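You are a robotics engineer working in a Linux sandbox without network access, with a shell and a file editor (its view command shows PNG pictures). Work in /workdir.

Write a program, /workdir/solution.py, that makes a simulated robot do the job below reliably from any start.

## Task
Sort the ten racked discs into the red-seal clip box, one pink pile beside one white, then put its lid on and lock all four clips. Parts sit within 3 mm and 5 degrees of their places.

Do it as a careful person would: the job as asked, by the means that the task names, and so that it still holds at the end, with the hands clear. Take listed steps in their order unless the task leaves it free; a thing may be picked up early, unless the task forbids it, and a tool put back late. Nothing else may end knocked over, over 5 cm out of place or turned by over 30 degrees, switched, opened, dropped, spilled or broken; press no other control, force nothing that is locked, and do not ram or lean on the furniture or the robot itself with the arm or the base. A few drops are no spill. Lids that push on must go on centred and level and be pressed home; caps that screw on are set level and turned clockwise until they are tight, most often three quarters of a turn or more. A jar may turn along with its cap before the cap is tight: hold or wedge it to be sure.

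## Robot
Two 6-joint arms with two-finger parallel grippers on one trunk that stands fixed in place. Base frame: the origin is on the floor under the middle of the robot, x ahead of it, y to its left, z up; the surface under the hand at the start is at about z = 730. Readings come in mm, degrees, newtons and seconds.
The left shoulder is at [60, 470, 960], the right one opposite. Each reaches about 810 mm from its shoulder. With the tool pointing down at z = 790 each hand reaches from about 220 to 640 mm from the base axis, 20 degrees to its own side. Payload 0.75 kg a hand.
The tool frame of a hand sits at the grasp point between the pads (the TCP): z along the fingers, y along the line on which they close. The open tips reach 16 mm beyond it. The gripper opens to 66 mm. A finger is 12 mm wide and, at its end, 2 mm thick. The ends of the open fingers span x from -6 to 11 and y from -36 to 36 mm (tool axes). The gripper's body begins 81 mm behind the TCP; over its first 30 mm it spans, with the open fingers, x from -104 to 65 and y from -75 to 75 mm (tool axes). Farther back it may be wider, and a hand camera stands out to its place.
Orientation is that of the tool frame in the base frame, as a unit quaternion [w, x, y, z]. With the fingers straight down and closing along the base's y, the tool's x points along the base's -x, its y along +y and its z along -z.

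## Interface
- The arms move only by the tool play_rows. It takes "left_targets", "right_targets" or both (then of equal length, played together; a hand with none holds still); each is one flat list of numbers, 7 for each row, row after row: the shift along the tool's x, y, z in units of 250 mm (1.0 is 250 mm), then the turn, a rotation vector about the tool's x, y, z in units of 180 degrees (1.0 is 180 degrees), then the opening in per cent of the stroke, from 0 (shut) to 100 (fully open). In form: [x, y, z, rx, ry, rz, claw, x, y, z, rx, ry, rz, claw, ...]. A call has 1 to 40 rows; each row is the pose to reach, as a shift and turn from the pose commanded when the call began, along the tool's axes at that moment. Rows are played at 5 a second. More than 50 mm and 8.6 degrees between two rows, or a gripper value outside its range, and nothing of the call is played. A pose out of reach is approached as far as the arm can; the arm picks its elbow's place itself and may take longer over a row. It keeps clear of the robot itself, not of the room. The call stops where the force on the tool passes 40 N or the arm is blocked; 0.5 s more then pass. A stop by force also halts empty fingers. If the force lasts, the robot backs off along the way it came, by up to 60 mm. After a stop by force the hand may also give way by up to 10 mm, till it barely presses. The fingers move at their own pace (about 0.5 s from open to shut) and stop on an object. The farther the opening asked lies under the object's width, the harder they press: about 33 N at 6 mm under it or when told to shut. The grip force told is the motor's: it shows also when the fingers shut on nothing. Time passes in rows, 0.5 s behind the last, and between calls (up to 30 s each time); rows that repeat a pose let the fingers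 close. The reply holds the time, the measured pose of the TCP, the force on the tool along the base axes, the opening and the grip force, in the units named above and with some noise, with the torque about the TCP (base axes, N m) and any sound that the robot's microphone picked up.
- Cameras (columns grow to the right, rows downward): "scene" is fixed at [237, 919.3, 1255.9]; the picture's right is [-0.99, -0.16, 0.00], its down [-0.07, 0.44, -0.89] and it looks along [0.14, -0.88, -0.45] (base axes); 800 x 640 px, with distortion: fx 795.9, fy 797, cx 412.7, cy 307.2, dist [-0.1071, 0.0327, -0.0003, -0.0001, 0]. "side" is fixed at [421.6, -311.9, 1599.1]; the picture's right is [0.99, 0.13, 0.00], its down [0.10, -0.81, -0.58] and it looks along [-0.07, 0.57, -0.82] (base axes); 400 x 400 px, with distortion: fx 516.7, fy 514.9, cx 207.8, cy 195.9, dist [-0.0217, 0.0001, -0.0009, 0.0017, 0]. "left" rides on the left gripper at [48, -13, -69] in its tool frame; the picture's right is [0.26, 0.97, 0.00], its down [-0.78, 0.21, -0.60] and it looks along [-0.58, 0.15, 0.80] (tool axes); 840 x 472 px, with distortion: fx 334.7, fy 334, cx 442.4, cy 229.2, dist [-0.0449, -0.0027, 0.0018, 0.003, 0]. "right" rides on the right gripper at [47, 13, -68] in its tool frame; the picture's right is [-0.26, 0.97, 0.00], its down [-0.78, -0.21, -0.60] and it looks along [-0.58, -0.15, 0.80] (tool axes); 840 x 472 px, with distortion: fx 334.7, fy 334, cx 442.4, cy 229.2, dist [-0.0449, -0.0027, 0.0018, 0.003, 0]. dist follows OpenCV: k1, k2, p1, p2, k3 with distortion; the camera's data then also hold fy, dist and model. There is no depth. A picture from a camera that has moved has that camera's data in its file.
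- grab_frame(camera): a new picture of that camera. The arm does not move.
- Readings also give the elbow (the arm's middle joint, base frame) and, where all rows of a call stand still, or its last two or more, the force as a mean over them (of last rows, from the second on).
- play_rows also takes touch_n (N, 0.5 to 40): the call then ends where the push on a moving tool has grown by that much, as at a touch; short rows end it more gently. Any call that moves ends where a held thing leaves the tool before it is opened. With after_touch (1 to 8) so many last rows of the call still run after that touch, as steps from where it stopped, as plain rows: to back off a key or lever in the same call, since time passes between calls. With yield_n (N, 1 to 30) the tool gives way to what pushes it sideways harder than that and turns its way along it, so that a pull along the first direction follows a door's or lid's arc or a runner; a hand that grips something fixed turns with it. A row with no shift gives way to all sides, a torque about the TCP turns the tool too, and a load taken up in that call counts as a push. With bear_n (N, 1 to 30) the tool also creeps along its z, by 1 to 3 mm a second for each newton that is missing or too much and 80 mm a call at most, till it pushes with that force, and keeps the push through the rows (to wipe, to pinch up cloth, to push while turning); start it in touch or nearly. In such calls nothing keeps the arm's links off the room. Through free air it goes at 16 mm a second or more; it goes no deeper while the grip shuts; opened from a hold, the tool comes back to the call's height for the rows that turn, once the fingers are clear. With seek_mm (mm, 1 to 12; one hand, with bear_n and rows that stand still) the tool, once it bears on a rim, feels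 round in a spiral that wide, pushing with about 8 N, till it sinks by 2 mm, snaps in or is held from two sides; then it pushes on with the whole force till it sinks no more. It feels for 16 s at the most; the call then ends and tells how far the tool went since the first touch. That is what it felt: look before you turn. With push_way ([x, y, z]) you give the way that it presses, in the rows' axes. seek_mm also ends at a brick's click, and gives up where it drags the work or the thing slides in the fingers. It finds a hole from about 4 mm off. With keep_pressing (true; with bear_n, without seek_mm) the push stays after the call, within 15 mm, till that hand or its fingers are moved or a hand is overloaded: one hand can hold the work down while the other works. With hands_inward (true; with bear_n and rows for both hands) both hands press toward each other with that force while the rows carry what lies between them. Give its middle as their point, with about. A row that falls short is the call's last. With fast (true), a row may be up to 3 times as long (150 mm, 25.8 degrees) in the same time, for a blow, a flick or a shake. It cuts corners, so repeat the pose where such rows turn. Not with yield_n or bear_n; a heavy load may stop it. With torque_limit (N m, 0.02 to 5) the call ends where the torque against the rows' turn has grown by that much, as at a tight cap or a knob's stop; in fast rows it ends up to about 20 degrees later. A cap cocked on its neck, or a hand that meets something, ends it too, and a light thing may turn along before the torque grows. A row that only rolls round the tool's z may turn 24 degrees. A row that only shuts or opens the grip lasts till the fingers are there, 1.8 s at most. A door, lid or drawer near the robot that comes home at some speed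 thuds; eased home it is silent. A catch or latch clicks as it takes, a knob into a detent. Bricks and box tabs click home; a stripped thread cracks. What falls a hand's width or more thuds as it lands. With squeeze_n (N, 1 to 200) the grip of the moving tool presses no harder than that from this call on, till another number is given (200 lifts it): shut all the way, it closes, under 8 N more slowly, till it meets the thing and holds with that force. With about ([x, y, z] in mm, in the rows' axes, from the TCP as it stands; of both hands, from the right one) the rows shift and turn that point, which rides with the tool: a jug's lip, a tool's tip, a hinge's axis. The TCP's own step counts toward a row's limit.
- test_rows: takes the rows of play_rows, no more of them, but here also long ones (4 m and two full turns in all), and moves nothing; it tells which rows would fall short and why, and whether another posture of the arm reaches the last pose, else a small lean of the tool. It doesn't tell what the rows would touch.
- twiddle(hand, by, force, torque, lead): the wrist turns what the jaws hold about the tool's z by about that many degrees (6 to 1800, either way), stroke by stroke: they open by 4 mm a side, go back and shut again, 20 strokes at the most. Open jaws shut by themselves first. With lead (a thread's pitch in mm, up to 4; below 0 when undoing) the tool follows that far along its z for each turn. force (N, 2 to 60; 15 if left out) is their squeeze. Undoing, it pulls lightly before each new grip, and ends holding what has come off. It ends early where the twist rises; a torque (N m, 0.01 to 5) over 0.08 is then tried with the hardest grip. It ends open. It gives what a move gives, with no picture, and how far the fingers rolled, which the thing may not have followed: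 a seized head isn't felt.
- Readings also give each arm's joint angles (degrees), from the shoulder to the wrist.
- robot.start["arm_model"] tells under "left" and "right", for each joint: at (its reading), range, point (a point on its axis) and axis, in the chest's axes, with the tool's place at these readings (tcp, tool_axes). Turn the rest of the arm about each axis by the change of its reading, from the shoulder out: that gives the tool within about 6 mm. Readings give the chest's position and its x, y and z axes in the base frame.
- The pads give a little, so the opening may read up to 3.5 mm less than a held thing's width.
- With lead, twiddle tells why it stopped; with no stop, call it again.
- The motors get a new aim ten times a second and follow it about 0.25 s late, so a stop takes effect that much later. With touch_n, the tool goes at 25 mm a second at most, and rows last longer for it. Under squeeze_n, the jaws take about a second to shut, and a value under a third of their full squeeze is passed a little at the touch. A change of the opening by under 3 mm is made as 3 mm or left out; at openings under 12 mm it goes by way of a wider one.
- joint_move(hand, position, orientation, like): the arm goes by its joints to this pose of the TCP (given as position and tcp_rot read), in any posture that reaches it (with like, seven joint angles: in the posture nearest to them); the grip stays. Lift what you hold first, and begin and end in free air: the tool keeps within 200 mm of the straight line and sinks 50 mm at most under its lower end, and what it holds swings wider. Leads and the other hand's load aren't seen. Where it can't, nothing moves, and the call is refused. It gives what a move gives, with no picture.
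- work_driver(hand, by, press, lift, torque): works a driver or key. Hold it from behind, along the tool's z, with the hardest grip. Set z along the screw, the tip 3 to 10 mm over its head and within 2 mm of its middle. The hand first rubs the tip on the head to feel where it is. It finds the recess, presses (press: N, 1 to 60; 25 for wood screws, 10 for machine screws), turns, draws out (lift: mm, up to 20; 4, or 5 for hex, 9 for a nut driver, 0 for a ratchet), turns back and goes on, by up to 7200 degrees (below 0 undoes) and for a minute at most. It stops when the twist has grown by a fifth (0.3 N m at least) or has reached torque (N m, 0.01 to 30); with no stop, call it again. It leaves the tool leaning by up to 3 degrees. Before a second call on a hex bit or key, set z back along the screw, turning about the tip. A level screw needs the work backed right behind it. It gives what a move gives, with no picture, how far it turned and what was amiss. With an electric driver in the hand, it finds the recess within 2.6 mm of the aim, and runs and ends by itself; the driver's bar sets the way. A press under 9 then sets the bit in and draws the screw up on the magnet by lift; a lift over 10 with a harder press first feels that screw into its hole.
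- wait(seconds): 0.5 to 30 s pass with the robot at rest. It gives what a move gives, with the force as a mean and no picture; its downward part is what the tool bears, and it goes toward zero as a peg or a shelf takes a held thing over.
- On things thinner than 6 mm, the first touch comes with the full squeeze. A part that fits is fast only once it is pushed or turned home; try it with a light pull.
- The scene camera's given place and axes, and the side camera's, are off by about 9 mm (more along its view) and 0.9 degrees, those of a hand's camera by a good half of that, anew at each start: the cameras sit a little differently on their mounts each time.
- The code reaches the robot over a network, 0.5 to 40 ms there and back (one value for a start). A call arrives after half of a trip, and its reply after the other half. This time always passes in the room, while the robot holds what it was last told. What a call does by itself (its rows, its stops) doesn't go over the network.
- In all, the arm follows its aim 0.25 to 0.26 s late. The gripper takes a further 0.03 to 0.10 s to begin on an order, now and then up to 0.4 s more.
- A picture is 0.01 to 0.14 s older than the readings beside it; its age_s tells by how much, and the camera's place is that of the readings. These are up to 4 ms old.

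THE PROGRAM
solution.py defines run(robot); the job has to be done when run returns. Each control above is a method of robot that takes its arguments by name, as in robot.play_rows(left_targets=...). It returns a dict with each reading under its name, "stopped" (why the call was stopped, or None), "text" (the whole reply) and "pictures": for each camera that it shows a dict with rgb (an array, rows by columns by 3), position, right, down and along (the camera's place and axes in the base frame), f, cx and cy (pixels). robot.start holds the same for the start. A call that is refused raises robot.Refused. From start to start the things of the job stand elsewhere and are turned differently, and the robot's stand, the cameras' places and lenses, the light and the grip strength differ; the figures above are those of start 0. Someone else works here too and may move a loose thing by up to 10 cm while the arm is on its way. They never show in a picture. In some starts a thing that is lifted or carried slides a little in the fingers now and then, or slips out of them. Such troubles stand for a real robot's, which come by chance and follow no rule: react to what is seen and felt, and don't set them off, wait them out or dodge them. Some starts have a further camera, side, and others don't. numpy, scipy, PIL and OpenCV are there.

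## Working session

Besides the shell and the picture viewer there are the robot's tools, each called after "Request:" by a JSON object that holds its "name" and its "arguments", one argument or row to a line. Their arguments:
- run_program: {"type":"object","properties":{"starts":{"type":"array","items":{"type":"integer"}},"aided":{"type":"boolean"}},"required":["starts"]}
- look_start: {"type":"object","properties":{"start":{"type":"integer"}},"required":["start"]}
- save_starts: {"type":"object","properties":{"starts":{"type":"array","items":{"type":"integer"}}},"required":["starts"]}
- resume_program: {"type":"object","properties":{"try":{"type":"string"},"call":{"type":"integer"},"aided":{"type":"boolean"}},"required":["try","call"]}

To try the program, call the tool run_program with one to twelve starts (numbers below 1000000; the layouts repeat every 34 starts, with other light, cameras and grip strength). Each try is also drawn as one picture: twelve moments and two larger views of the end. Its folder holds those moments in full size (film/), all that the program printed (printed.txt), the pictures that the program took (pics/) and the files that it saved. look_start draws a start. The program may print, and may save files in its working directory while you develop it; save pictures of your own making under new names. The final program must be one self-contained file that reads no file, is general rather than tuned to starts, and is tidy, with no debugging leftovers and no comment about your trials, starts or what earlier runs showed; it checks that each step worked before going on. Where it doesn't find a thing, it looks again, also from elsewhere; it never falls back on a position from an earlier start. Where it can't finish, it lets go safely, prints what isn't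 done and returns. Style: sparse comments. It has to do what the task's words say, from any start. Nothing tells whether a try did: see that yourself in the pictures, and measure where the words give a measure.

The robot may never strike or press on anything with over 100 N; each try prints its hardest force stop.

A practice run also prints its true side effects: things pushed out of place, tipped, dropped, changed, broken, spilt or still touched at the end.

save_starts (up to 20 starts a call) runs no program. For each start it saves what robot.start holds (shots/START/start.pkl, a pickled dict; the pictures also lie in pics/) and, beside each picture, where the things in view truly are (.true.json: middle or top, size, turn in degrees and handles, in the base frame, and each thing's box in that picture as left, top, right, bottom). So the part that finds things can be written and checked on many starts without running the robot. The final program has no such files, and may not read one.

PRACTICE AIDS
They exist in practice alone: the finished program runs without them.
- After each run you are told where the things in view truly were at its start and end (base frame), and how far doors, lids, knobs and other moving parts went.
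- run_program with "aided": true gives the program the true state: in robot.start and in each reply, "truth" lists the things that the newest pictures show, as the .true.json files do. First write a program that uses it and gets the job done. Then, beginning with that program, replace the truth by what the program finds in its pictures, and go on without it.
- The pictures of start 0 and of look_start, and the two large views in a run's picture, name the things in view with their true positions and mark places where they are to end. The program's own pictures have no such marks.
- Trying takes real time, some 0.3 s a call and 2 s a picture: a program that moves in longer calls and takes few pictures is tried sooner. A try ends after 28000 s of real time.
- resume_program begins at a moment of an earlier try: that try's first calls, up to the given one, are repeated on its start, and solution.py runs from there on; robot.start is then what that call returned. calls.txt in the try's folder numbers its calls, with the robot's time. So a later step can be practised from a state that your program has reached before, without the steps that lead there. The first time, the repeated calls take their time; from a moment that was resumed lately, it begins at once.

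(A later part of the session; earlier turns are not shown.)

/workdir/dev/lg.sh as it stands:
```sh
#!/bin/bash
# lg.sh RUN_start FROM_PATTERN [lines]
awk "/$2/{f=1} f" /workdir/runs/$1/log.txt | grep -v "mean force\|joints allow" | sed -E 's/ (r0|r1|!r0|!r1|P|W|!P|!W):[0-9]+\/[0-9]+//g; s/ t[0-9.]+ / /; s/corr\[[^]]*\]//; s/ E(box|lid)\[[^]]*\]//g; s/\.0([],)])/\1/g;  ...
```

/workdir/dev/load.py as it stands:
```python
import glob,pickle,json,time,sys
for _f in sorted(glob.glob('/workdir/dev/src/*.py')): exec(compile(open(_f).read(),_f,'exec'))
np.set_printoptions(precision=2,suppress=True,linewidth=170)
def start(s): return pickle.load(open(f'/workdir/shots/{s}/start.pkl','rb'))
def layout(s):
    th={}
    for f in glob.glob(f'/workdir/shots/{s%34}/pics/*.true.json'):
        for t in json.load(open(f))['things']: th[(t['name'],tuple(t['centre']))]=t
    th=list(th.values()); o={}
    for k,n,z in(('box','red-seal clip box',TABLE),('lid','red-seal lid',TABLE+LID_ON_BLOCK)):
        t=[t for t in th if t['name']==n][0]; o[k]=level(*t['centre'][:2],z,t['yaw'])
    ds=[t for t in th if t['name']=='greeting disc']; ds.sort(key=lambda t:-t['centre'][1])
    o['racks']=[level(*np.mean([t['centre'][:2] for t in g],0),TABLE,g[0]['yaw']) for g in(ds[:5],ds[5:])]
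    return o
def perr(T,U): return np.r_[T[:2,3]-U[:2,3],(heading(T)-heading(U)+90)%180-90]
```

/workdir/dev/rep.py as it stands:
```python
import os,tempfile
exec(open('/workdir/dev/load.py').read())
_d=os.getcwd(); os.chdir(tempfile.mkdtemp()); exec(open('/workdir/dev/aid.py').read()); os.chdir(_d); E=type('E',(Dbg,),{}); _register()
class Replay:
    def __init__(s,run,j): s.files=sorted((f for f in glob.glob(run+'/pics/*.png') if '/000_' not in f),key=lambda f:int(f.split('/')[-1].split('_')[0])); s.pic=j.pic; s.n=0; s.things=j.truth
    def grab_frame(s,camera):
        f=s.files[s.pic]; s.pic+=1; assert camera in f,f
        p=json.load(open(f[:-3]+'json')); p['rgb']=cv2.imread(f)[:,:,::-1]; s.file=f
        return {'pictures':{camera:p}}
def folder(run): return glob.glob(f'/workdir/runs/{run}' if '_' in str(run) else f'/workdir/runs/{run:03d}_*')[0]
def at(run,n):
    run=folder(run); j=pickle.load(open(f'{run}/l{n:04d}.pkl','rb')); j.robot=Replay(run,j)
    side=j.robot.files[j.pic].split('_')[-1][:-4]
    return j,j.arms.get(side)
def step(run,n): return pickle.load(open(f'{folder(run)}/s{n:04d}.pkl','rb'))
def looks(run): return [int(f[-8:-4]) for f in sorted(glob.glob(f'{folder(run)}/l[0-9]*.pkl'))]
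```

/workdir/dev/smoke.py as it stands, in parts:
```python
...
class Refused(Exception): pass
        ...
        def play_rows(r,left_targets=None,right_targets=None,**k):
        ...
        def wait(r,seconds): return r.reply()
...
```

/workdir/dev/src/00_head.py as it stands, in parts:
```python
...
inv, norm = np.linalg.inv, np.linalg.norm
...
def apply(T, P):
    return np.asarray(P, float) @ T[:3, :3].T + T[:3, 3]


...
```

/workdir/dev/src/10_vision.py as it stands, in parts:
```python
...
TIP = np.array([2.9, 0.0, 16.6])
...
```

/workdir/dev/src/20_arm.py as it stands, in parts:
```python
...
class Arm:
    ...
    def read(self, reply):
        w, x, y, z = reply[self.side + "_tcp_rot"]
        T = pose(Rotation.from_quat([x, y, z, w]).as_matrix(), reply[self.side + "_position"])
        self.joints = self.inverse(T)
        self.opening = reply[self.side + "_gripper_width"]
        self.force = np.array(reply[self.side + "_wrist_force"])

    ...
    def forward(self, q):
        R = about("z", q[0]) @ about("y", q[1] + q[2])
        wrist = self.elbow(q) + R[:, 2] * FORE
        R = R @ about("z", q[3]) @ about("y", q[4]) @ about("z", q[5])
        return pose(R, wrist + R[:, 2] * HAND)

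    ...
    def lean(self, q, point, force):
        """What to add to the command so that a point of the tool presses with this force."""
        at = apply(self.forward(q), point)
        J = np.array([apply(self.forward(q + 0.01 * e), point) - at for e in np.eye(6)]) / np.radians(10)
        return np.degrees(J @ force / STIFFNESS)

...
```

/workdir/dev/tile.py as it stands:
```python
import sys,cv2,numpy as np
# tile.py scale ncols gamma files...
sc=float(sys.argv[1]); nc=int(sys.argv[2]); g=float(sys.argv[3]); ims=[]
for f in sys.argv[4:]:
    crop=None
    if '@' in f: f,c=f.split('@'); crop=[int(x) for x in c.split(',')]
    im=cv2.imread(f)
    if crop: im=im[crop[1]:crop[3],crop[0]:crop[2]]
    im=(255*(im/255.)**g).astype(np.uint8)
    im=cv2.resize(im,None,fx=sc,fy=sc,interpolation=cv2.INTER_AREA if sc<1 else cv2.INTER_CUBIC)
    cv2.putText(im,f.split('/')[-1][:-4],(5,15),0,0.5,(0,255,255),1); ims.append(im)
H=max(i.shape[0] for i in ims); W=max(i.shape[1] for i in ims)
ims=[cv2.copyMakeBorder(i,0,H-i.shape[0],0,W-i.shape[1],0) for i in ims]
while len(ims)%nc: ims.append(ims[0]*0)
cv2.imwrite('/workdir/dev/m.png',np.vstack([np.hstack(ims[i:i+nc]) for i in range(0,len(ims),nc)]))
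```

```bash
cd /workdir; cut -c1-220 runs/028_start5/log.txt | sed -E 's/\.0([],)])/\1/g; s/  +/ /g' | grep -v "corr\|mean force\|allow\|taken" | head -13; python3 dev/tile.py 1.5 2 0.8 runs/028_start5/v0108.jpg@150,40,700,400 runs/028_start5/v0118.jpg@150,40,700,400
```

```text
attempt 2 (-36, 0, 90, 0)
 #108 (12, -11) 13 0 0 o49.1 g2 f[ 0.3 0.9 13.2] in[-34.9 -1.6] out[ 13.4 -10.6] roll10.6 one43.9 two90.0 fou0.1 [([315, 109, 760], 0), ([315, 109, 792], 0)]
 #110 (7, -13.5) 13 1 0 o44.7 g2 f[-4.4 -6.5 11.8] in[-34.4 -1.8] out[ 8.9 -12.7] roll14.1 one59.8 two90.0 fou0.1 [([315, 108, 760], 0), ([315, 108, 792], 0)]
 #112 (4, -14) 13 2 0 o42.4 g2 f[-3.3 -6.2 10.1] in[-34.2 -1.7] out[ 6.6 -13.2] roll15.7 one67.2 two90.0 fou0.1 [([315, 108, 760], 0), ([315, 108, 792], 0)]
 #114 (1, -14.5) 13 3 0 o40.0 g2 f[-0.7 -5.3 11.5] in[-35.4 -1.8] out[ 2.7 -14.2] roll18.0 one78.2 two90.0 fou0.1 [([316, 109, 760], 0), ([316, 109, 792], 0)]
 #116 (1, -14.5) 13 3 3 o39.2 g10 f[-0.1 -4.7 11.6] in[-35.5 -1.8] out[ 1.7 -14.1] roll18.3 one80.7 two90.0 fou0.1 [([316, 109, 760], 0), ([316, 109, 792], 0)]
 #118 (1, -14.5) 13 3 6 o38.4 g17 f[-0. -2.8 10.4] in[-35.4 -1.8] out[ 1.1 -14. ] roll18.4 one82.1 two90.0 fou0.1 [([316, 110, 760], 0), ([316, 110, 792], 0)]
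 #120 (1, -14.5) 18 3 6 o38.4 g18 f[ 0.7 -2.3 19.5] in[-35.5 -2.1] out[ 1. -14.3] roll18.4 one82.0 two90.0 fou0.1 [([316, 110, 760], 0), ([316, 110, 792], 0)]
 #122 (1, -14.5) 23 3 6 o38.6 g18 f[ 7.9 6.6 26. ] in[-35.5 -2. ] out[ 1.1 -14.1] roll18.2 one81.2 two90.0 fou0.1 [([316, 110, 760], 0), ([316, 110, 792], 0)]
 #124 (1, -14.5) 28 3 6 o38.5 g18 f[-0.6 -4.9 30.6] in[-35.7 -2.1] out[ 1. -14.] roll17.9 one81.0 two90.0 fou0.1 [([316, 110, 760], 0), ([316, 110, 792], 0)]
 #126 (1, -14.5) 28 3 10 o36.4 g26 f[ 3.1 0.7 33.5] in[-35.7 -1.9] out[ -1.1 -13.1] roll18.0 one88.1 two90.0 fou0.1 [([316, 110, 760], 0), ([316, 110, 792], 0)]
 #127 play_rows None ['heard: click']
 #128 (1, -14.5) 28 3 14 o35.7 g34 f[ 2.5 -0.5 32.6] in[-35.6 -1.9] out[ -1.7 -12.9] roll18.0 one90.0 two90.0 fou0.1 [([316, 110, 760], 0), ([316, 110, 792], 0)]
```

```bash
cd /workdir; dev/lg.sh 026_start3 "== #115" 16 260; sed -n '122,128p' runs/026_start3/calls.txt | tr '\n' '|'; echo; dev/lg.sh 026_start18 "== #114" 8 200;  sed -n '118,123p' runs/026_start18/calls.txt | tr '\n' '|'; echo; sed -n '146,151p' runs/026_start32/calls.txt | tr '\n' '|'; ls runs/026_start{3,18,32}/film | tr '\n' ' '; python3 - <<'E'
exec(open('/workdir/dev/rep.py').read())
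for run,n in(('026_start3',127),('026_start5',109),('026_start32',151)):
    j=step(run,n); a=j.last; print(run,a.side,a.joints,a.command,a.force,a.opening,apply(inv(j.world.lid.pose)@a.pose,TIP))
E
```

```text
== #115 lock_clip t=190 
 #118 r o48.7 lid:84/88
 #121 r o48.7 lid:69/76
 #124 play_rows None ['heard: click']
 #125 play_rows None ["right hand out of reach, approached as far as the arm can: row 1 (row 1: the arm can't take that pose from this posture; short by 0.0 mm and 4.0 degrees)"]
TROUBLE the right arm did not get there (it fell short)
== #127 lock_clip t=218 
 #130 r o49.3 lid:66/74
TROUBLE the lid has moved
== #131 lock_clip t=223 
 #133 r o49.3 lid:78/85
 #135 r o49.3 lid:71/72
TROUBLE a clip did not click
== #141 lock_clip t=248 
 #143 r o48.7 lid:74/82
 #145 r o48.7 lid:67/68
122 202.7 s play_rows|123 204.6 s play_rows|124 213.6 s play_rows|125 215.0 s play_rows|126 216.7 s play_rows|127 218.4 s play_rows|128 219.2 s joint_move|
== #114 lock_clip t=184 
 #116 l o60.5 lid:103/103
 #118 l o60.5 lid:93/93
 #120 play_rows None ['heard: click']
118 190.3 s grab_frame|119 192.3 s play_rows|120 196.2 s play_rows|121 197.9 s play_rows|122 199.7 s play_rows|123 204.8 s play_rows|
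146 202.1 s play_rows|147 204.0 s play_rows|148 212.5 s play_rows|149 213.9 s play_rows|150 215.6 s play_rows|151 217.3 s play_rows|runs/026_start18/film: 00_0s.png 01_12s.png 02_32s.png 03_47s.png 04_64s.png 05_81s.png 06_97s.png 07_117s.png 08_135s.png 09_159s.png 10_192s.png 11_205s.png  runs/026_start3/film: 00_0s.png 01_19s.png 02_32s.png 03_54s.png 04_70s.png 05_87s.png 06_99s.png 07_119s.png 08_160s.png 09_199s.png 10_225s.png 11_266s.png  runs/026_start32/film: 00_0s.png 01_20s.png 02_47s.png 03_68s.png 04_87s.png 05_104s.png 06_119s.png 07_142s.png 08_167s.png 09_200s.png 10_244s.png 11_279s.png 026_start3 right [50.7 51.4 56.2 15.6 45.5 23. ] [50.7 49.8 55.7 16.3 44.7 22.2] [ 1.3  1.1 -7.7] 49.3 [-46.   23.8  75.2]
026_start5 left [-69.7  45.4  62.7  18.1  81.8 -37.3] [-69.7  43.5  61.6  18.   82.2 -37.1] [ 1.6 -2.5 -7.3] 49.1 [-64.1   2.4  83.9]
026_start32 left [-49.6  22.4  99.6 -13.9  48.8 -25.8] [-49.7  20.9  98.5 -13.9  49.  -25.9] [ 0.9 -1.3 -9. ] 49.0 [69.4  2.  82.6]
```

```bash
cd /workdir; cat > solution.py <<'E'
def run(robot):
    f=lambda t:' | '.join(l[:170] for l in t.split('\n') if not l.startswith(('left','chest')))
    print(f(robot.start['text']))
    print(f(robot.play_rows(right_targets=[0,0,0,0,0,0,74])['text']))
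    print(f(robot.wait(seconds=1)['text']))
E
```

```text
(no output)
```

Request:
{"name": "resume_program", "arguments": {
  "try": "026_start3",
  "call": 124
}}

```text
start 3: the program ran to its end; ended at 216 s after 2 calls; force stops 0; side effects: none; picture: runs/029_start3/film.png
truly, at the start (base frame, mm): red-seal clip box middle [419.0, 99.0, 760.0], turned 113.0 degrees; greeting disc middle [385.0, 361.0, 775.0], turned -95.0 degrees; greeting disc middle [421.0, 357.0, 775.0], turned -95.0 degrees; greeting disc middle [457.0, 354.0, 775.0], turned -95.0 degrees; greeting disc middle [492.0, 350.0, 775.0], turned -95.0 degrees; greeting disc middle [528.0, 347.0, 775.0], turned -95.0 degrees; greeting disc middle [358.0, -89.0, 775.0], turned -83.0 degrees; greeting disc middle [394.0, -85.0, 775.0], turned -83.0 degrees; greeting disc middle [429.0, -80.0, 775.0], turned -83.0 degrees; greeting disc middle [465.0, -76.0, 775.0], turned -83.0 degrees; greeting disc middle [501.0, -72.0, 775.0], turned -83.0 degrees; red-seal lid middle [598.0, 167.0, 776.0], turned -83.0 degrees; disc rack middle [429.0, -80.0, 744.0], turned -83.0 degrees; red lid four-dot clip middle [534.0, 159.0, 780.0], turned to 0.0 degrees (shut 90.0, open 0.0); disc rack middle [457.0, 354.0, 744.0], turned -95.0 degrees; red lid three-dot clip middle [587.0, 259.0, 780.0], turned to 0.0 degrees (shut 90.0, open 0.0)
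truly, at the end (base frame, mm): red-seal clip box middle [419.0, 96.0, 760.0], turned 114.0 degrees; greeting disc middle [385.0, 361.0, 775.0], turned -95.0 degrees; greeting disc middle [421.0, 357.0, 775.0], turned -95.0 degrees; greeting disc middle [457.0, 354.0, 775.0], turned -95.0 degrees; greeting disc middle [492.0, 350.0, 775.0], turned -95.0 degrees; greeting disc middle [528.0, 347.0, 775.0], turned -95.0 degrees; greeting disc middle [358.0, -89.0, 775.0], turned -83.0 degrees; greeting disc middle [394.0, -85.0, 775.0], turned -83.0 degrees; greeting disc middle [429.0, -80.0, 775.0], turned -83.0 degrees; greeting disc middle [465.0, -76.0, 775.0], turned -83.0 degrees; greeting disc middle [501.0, -72.0, 775.0], turned -83.0 degrees; red-seal lid middle [419.0, 96.0, 792.0], turned -66.0 degrees; red lid one-dot clip middle [453.0, 20.0, 785.0], turned to 90.0 degrees (shut 90.0, open 0.0); red lid four-dot clip middle [369.0, 74.0, 785.0], turned to 90.0 degrees (shut 90.0, open 0.0); red lid two-dot clip middle [470.0, 118.0, 785.0], turned to 90.0 degrees (shut 90.0, open 0.0); disc rack middle [429.0, -80.0, 744.0], turned -83.0 degrees
truly, parts that move: red lid four-dot clip turns from 90 (shut) to 0 (open) degrees: 0 at the start, 0 to 90 on the way, 90 at the end; red lid three-dot clip turns from 90 (shut) to 0 (open) degrees: 0 at the start, 0 to 90 on the way, 90 at the end; red lid one-dot clip turns from 90 (shut) to 0 (open) degrees: 0 at the start, 0 to 90 on the way, 90 at the end; red lid two-dot clip turns from 90 (shut) to 0 (open) degrees: 0 at the start, 0 to 90 on the way, 90 at the end
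time_s: 213.6 | right_position: [450.1, 22.2, 805.9] | right_tcp_rot: [0.122, -0.162, 0.959, 0.197] | right_wrist_force: [3.5, -2.4, 13.2] | right_mean force: [5.3, 0.87, 13.61] | right_torque: [0.18, 0.36, 0.13] | right_gripper_width: 35.0 | right_grasp_force: 11.8 | right_joint angles: [48.9, 50.2, 0.0, 63.9, 13.0, 41.2, 21.7] | right_elbow: [237.1, -267.9, 1106.0] | right joints allow a turn about the tool's z of: [150.0, -190.0] | heard: click
time_s: 215.0 | right_position: [451.7, 22.5, 806.8] | right_tcp_rot: [0.124, -0.162, 0.958, 0.199] | right_wrist_force: [1.0, 2.0, -0.1] | right_mean force: [3.5, 3.92, -0.35] | right_torque: [0.2, -0.16, -0.08] | right_gripper_width: 49.3 | right_grasp_force: 0.0 | right_joint angles: [48.8, 50.1, 0.0, 63.9, 13.1, 40.9, 21.5] | right_elbow: [237.0, -268.0, 1107.0] | right hand out of reach, approached as far as the arm can: row 1 (row 1: the arm can't take that pose from this posture; short by 0.0 mm and 4.0 degrees) | right joints allow a turn about the tool's z of: [150.0, -190.0]
time_s: 216.5 | right_position: [451.5, 22.5, 806.7] | right_tcp_rot: [0.123, -0.162, 0.959, 0.199] | right_wrist_force: [1.9, 1.1, -0.4] | right_mean force: [1.42, 1.7, -0.22] | right_torque: [0.16, -0.14, -0.08] | right_gripper_width: 49.3 | right_grasp_force: 0.1 | right_joint angles: [48.8, 50.1, 0.0, 64.0, 13.1, 40.9, 21.5] | right_elbow: [237.0, -268.0, 1107.0]
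```

```bash
cd /workdir; python3 - <<'E'
exec(open('/workdir/dev/rep.py').read())
for s in(3,8,18,5,13,32):
    run=f'026_start{s}'; t={int(l.split()[0]):float(l.split()[1]) for l in open(folder(run)+'/calls.txt') if l.split()[0].isdigit()}
    for f in sorted(glob.glob(folder(run)+'/s[0-9]*.pkl')):
        n=int(f[-8:-4]); j=step(run,n); a=j.last
        if j.lid_on and t[n-2]-t[n-3]>3 or j.lid_on and t[n-3]-t[n-4]>3:
            q=a.joints; lead=apply(a.forward(q+a.lean(q,TIP,-13*Z)),TIP)-apply(a.forward(q),TIP)
            print(s,n,a.side[0],f'{apply(inv(j.world.lid.pose)@a.pose,TIP)[2]:.0f}',[round(t[m]-t[m-1],1) for m in range(n-3,n+1)],lead.round(),j.open_clips)
E
grep -h "out of reach" runs/026_*/log.txt | cut -c1-200
```

```text
3 93 l 37 [1.9, 13.2, 1.3, 1.7] [ -8.   5. -18.] {0: 0, 2: 0, 3: 0}
3 105 l 38 [1.9, 8.5, 1.4, 1.7] [ -2.   8. -20.] {0: 0, 2: 0}
3 115 l 39 [2.0, 13.0, 2.1, 1.8] [ -9.   9. -16.] {2: 0}
3 127 r 75 [9.0, 1.4, 1.7, 1.7] [ -8. -12. -31.] {2: 1}
3 141 r 96 [13.0, 1.3, 1.7, 2.0] [ -4. -10. -28.] {2: 2}
8 92 l 35 [2.1, 8.6, 1.3, 1.7] [ -6.   4. -19.] {0: 0, 2: 0, 3: 0}
8 104 l 37 [1.9, 4.7, 1.3, 1.8] [ -2.  10. -19.] {0: 0, 2: 0}
8 113 l 40 [2.1, 3.7, 1.4, 1.8] [ -6.  11. -16.] {2: 0}
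18 91 l 38 [1.7, 8.3, 2.0, 1.7] [ -2.   3. -17.] {0: 0, 2: 0, 3: 0}
18 102 l 38 [2.0, 8.3, 2.2, 1.7] [ -7.   3. -16.] {2: 0, 3: 0}
18 114 l 37 [1.9, 7.7, 1.4, 1.7] [ -5.   7. -15.] {3: 0}
5 85 l 36 [2.0, 13.1, 1.3, 1.8] [ -3.   3. -16.] {0: 0, 1: 0, 2: 0}
5 96 l 37 [2.0, 9.1, 1.1, 1.7] [ -5.   7. -13.] {1: 0, 2: 0}
5 109 l 84 [8.1, 1.4, 1.7, 1.7] [ -7.   2. -17.] {1: 0, 2: 1}
5 112 l 89 [1.7, 4.5, 0.1, 2.2] [ -6.   7. -14.] {1: 0, 2: 1}
5 122 l 36 [1.9, 4.5, 1.4, 1.7] [ -6.   8. -12.] {2: 1}
13 96 l 38 [1.9, 8.5, 1.3, 1.8] [ -3.   2. -12.] {0: 0, 2: 0, 3: 0}
13 108 l 38 [1.9, 9.1, 1.1, 1.7] [ -3.   6. -11.] {0: 0, 3: 0}
13 121 l 37 [1.9, 8.1, 1.3, 1.8] [ -6.   4. -10.] {3: 0}
32 139 l 34 [1.9, 13.2, 1.3, 1.7] [ -1.   6. -16.] {0: 0, 1: 0, 2: 0}
32 151 l 83 [8.5, 1.4, 1.7, 1.7] [ -5.   9. -14.] {0: 1, 1: 0, 2: 0}
32 164 l 33 [1.9, 13.6, 1.3, 1.7] [ -5.   4. -19.] {0: 1, 1: 0}
32 175 l 35 [2.0, 17.7, 1.4, 1.7] [ -6.   9. -13.] {1: 0}
32 176 l 83 [17.7, 1.4, 1.7, 1.8] [ -5.   9. -14.] {1: 0}
   #125 play_rows None ["right hand out of reach, approached as far as the arm can: row 1 (row 1: the arm can't take that pose from this posture; short by 0.0 mm and 4.0 degrees)"]
```

```bash
cd /workdir; cat > solution.py <<'E'
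def run(robot):
    f=lambda t:' | '.join(l[5:90] for l in t.split('\n') if l.startswith(('left_pos','left_wr','left_gr','heard')))
    def show():
        t=robot.grab_frame(camera='left')['truth']; t=t['things'] if isinstance(t,dict) else t
        print([(x['name'][8:13],x.get('now',(x['centre'],x.get('tilt')))) for x in t if 'lid' in x['name']])
    print(f(robot.start['text'])); show()
    print(f(robot.play_rows(left_targets=[0,0,-.04,0,0,0,robot.start['left_gripper_width']/.66])['text'])); show()
E
```

```text
(no output)
```

Request:
{"name": "resume_program", "arguments": {
  "try": "026_start18",
  "call": 121,
  "aided": true
}}

```text
start 18: the program ran to its end; ended at 199 s after 3 calls; force stops 0; side effects: none; picture: runs/030_start18/film.png
truly, at the start (base frame, mm): red-seal clip box middle [400.0, 172.0, 760.0], turned 60.0 degrees; greeting disc middle [344.0, 351.0, 775.0], turned -94.0 degrees; greeting disc middle [380.0, 349.0, 775.0], turned -94.0 degrees; greeting disc middle [416.0, 347.0, 775.0], turned -94.0 degrees; greeting disc middle [452.0, 344.0, 775.0], turned -94.0 degrees; greeting disc middle [488.0, 342.0, 775.0], turned -94.0 degrees; greeting disc middle [371.0, -83.0, 775.0], turned -116.0 degrees; greeting disc middle [403.0, -98.0, 775.0], turned -116.0 degrees; greeting disc middle [436.0, -114.0, 775.0], turned -116.0 degrees; greeting disc middle [468.0, -130.0, 775.0], turned -116.0 degrees; greeting disc middle [500.0, -146.0, 775.0], turned -116.0 degrees; red-seal lid middle [585.0, 112.0, 776.0], turned -88.0 degrees; disc rack middle [436.0, -114.0, 744.0], turned -116.0 degrees; red lid four-dot clip middle [520.0, 110.0, 780.0], turned to 0.0 degrees (shut 90.0, open 0.0); disc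 rack middle [416.0, 347.0, 744.0], turned -94.0 degrees; red lid one-dot clip middle [588.0, 20.0, 780.0], turned to 0.0 degrees (shut 90.0, open 0.0)
truly, at the end (base frame, mm): red-seal clip box middle [424.0, 142.0, 760.0], turned 41.0 degrees; greeting disc middle [344.0, 351.0, 775.0], turned -94.0 degrees; greeting disc middle [380.0, 349.0, 775.0], turned -94.0 degrees; greeting disc middle [416.0, 347.0, 775.0], turned -94.0 degrees; greeting disc middle [452.0, 344.0, 775.0], turned -94.0 degrees; greeting disc middle [488.0, 342.0, 775.0], turned -94.0 degrees; greeting disc middle [371.0, -83.0, 775.0], turned -116.0 degrees; greeting disc middle [403.0, -98.0, 775.0], turned -116.0 degrees; greeting disc middle [436.0, -114.0, 775.0], turned -116.0 degrees; greeting disc middle [468.0, -130.0, 775.0], turned -116.0 degrees; greeting disc middle [500.0, -146.0, 775.0], turned -116.0 degrees; red-seal lid middle [424.0, 142.0, 792.0], turned 41.0 degrees; red lid two-dot clip middle [388.0, 183.0, 785.0], turned to 90.0 degrees (shut 90.0, open 0.0); red lid three-dot clip middle [362.0, 87.0, 785.0], turned to 90.0 degrees (shut 90.0, open 0.0); red lid one-dot clip middle [486.0, 196.0, 785.0], turned to 90.0 degrees (shut 90.0, open 0.0); red lid four-dot clip middle [467.0, 93.0, 798.0], turned to -14.8 degrees (shut 90.0, open 0.0)
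truly, parts that move: red lid four-dot clip turns from 90 (shut) to 0 (open) degrees: 0 at the start, -14.8 to 90 on the way, -14.8 at the end; red lid one-dot clip turns from 90 (shut) to 0 (open) degrees: 0 at the start, 0 to 90 on the way, 90 at the end; red lid three-dot clip turns from 90 (shut) to 0 (open) degrees: 0 at the start, 0 to 90 on the way, 90 at the end; red lid two-dot clip turns from 90 (shut) to 0 (open) degrees: 0 at the start, 0 to 90 on the way, 90 at the end
position: [362.7, 178.8, 806.6] | wrist_force: [-7.4, 7.1, 2.6] | gripper_width: 60.5 | grasp_force: 0.0
[(' lid', ([426.0, 140.0, 792.0], 0)), ('two-d', 90.0), ('three', 90.0), ('one-d', 90.0), ('four-', -14.8)]
position: [360.0, 182.0, 807.2] | wrist_force: [2.3, -1.2, -7.7] | gripper_width: 60.5 | grasp_force: 0.0
[(' lid', ([424.0, 142.0, 792.0], 0)), ('two-d', 90.0), ('three', 90.0), ('one-d', 90.0), ('four-', -14.8)]
```

Request:
{"name": "resume_program", "arguments": {
  "try": "026_start32",
  "call": 148,
  "aided": true
}}

```text
start 32: the program ran to its end; ended at 213 s after 3 calls; force stops 0; side effects: red box/cap is still touched; picture: runs/031_start32/film.png
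truly, at the start (base frame, mm): red-seal clip box middle [296.0, 59.0, 760.0], turned -103.0 degrees; greeting disc middle [293.0, 236.0, 775.0], turned -58.0 degrees; greeting disc middle [323.0, 255.0, 775.0], turned -58.0 degrees; greeting disc middle [354.0, 274.0, 775.0], turned -58.0 degrees; greeting disc middle [384.0, 294.0, 775.0], turned -58.0 degrees; greeting disc middle [415.0, 313.0, 775.0], turned -58.0 degrees; greeting disc middle [260.0, -111.0, 775.0], turned -92.0 degrees; greeting disc middle [296.0, -112.0, 775.0], turned -92.0 degrees; greeting disc middle [332.0, -113.0, 775.0], turned -92.0 degrees; greeting disc middle [368.0, -114.0, 775.0], turned -92.0 degrees; greeting disc middle [404.0, -115.0, 775.0], turned -92.0 degrees; red-seal lid middle [450.0, 84.0, 776.0], turned -99.0 degrees; disc rack middle [332.0, -113.0, 744.0], turned -92.0 degrees; red lid one-dot clip middle [436.0, -7.0, 780.0], turned to 0.0 degrees (shut 90.0, open 0.0); red lid four-dot clip middle [386.0, 94.0, 780.0], turned to 0.0 degrees (shut 90.0, open 0.0); lid block middle [450.0, 84.0, 752.0], turned -99.0 degrees
truly, at the end (base frame, mm): red-seal clip box middle [276.0, 67.0, 760.0], turned -103.0 degrees; greeting disc middle [293.0, 236.0, 775.0], turned -58.0 degrees; greeting disc middle [323.0, 255.0, 775.0], turned -58.0 degrees; greeting disc middle [354.0, 274.0, 775.0], turned -58.0 degrees; greeting disc middle [384.0, 294.0, 775.0], turned -58.0 degrees; greeting disc middle [415.0, 313.0, 775.0], turned -58.0 degrees; greeting disc middle [260.0, -111.0, 775.0], turned -92.0 degrees; greeting disc middle [296.0, -112.0, 775.0], turned -92.0 degrees; greeting disc middle [332.0, -113.0, 775.0], turned -92.0 degrees; greeting disc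 middle [368.0, -114.0, 775.0], turned -92.0 degrees; greeting disc middle [404.0, -115.0, 775.0], turned -92.0 degrees; red-seal lid middle [276.0, 67.0, 792.0], turned -102.0 degrees; red lid three-dot clip middle [294.0, 149.0, 785.0], turned to 83.0 degrees (shut 90.0, open 0.0); red lid two-dot clip middle [330.0, 55.0, 785.0], turned to 90.0 degrees (shut 90.0, open 0.0); red lid four-dot clip middle [213.0, 81.0, 795.0], turned to 0.1 degrees (shut 90.0, open 0.0); disc rack middle [354.0, 274.0, 744.0], turned -58.0 degrees
truly, parts that move: red lid one-dot clip turns from 90 (shut) to 0 (open) degrees: 0 at the start, 0 to 0 on the way, 0 at the end; red lid four-dot clip turns from 90 (shut) to 0 (open) degrees: 0 at the start, 0 to 0.1 on the way, 0.1 at the end; red lid three-dot clip turns from 90 (shut) to 0 (open) degrees: 0 at the start, 0 to 83 on the way, 83 at the end; red lid two-dot clip turns from 90 (shut) to 0 (open) degrees: 0 at the start, 0 to 90 on the way, 90 at the end
position: [293.8, 135.4, 800.0] | wrist_force: [2.0, 1.9, 14.3] | gripper_width: 32.9 | grasp_force: 6.6
[(' lid', ([278.0, 66.0, 792.0], 0)), ('three', 82.9), ('two-d', 90.0), ('four-', 0.1)]
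position: [291.3, 137.8, 800.6] | wrist_force: [5.6, -7.2, -2.4] | gripper_width: 31.0 | grasp_force: 1.7
[(' lid', ([276.0, 67.0, 792.0], 0)), ('three', 83.0), ('two-d', 90.0), ('four-', 0.1)]
```

```bash
cd /workdir; ls; ls dev dev/src; wc -l dev/src/*.py; cat dev/mk.sh
```

```text
dev
log.txt
pics
runs
shots
solution.py
start0
dev:
a1.py
a10.py
a2.py
a3.py
a4.py
a5.py
a6.py
a7.py
a8.py
a9.py
aid.py
armerr.pkl
base0.py
discs.py
e1.py
e2.py
e3.py
e4.py
e5.py
e6.py
e7.py
e8.py
e9.py
finger.pkl
full.py
lg.sh
load.py
m.png
m1.png
mk.sh
mont.py
old
plot.py
rep.py
smoke.py
src
sub.py
summ.py
t1.py
t_flaps.py
t_plan.py
t_plan2.py
t_search.py
t_wall.py
tile.py
vis0.py

dev/src:
00_head.py
10_vision.py
20_arm.py
30_world.py
40_plan.py
50_robot.py
60_job.py
  115 dev/src/00_head.py
  291 dev/src/10_vision.py
  126 dev/src/20_arm.py
  308 dev/src/30_world.py
  138 dev/src/40_plan.py
  128 dev/src/50_robot.py
  499 dev/src/60_job.py
 1605 total
#!/bin/bash
cd /workdir; cat dev/src/*.py dev/aid.py dev/$1.py > solution.py
```

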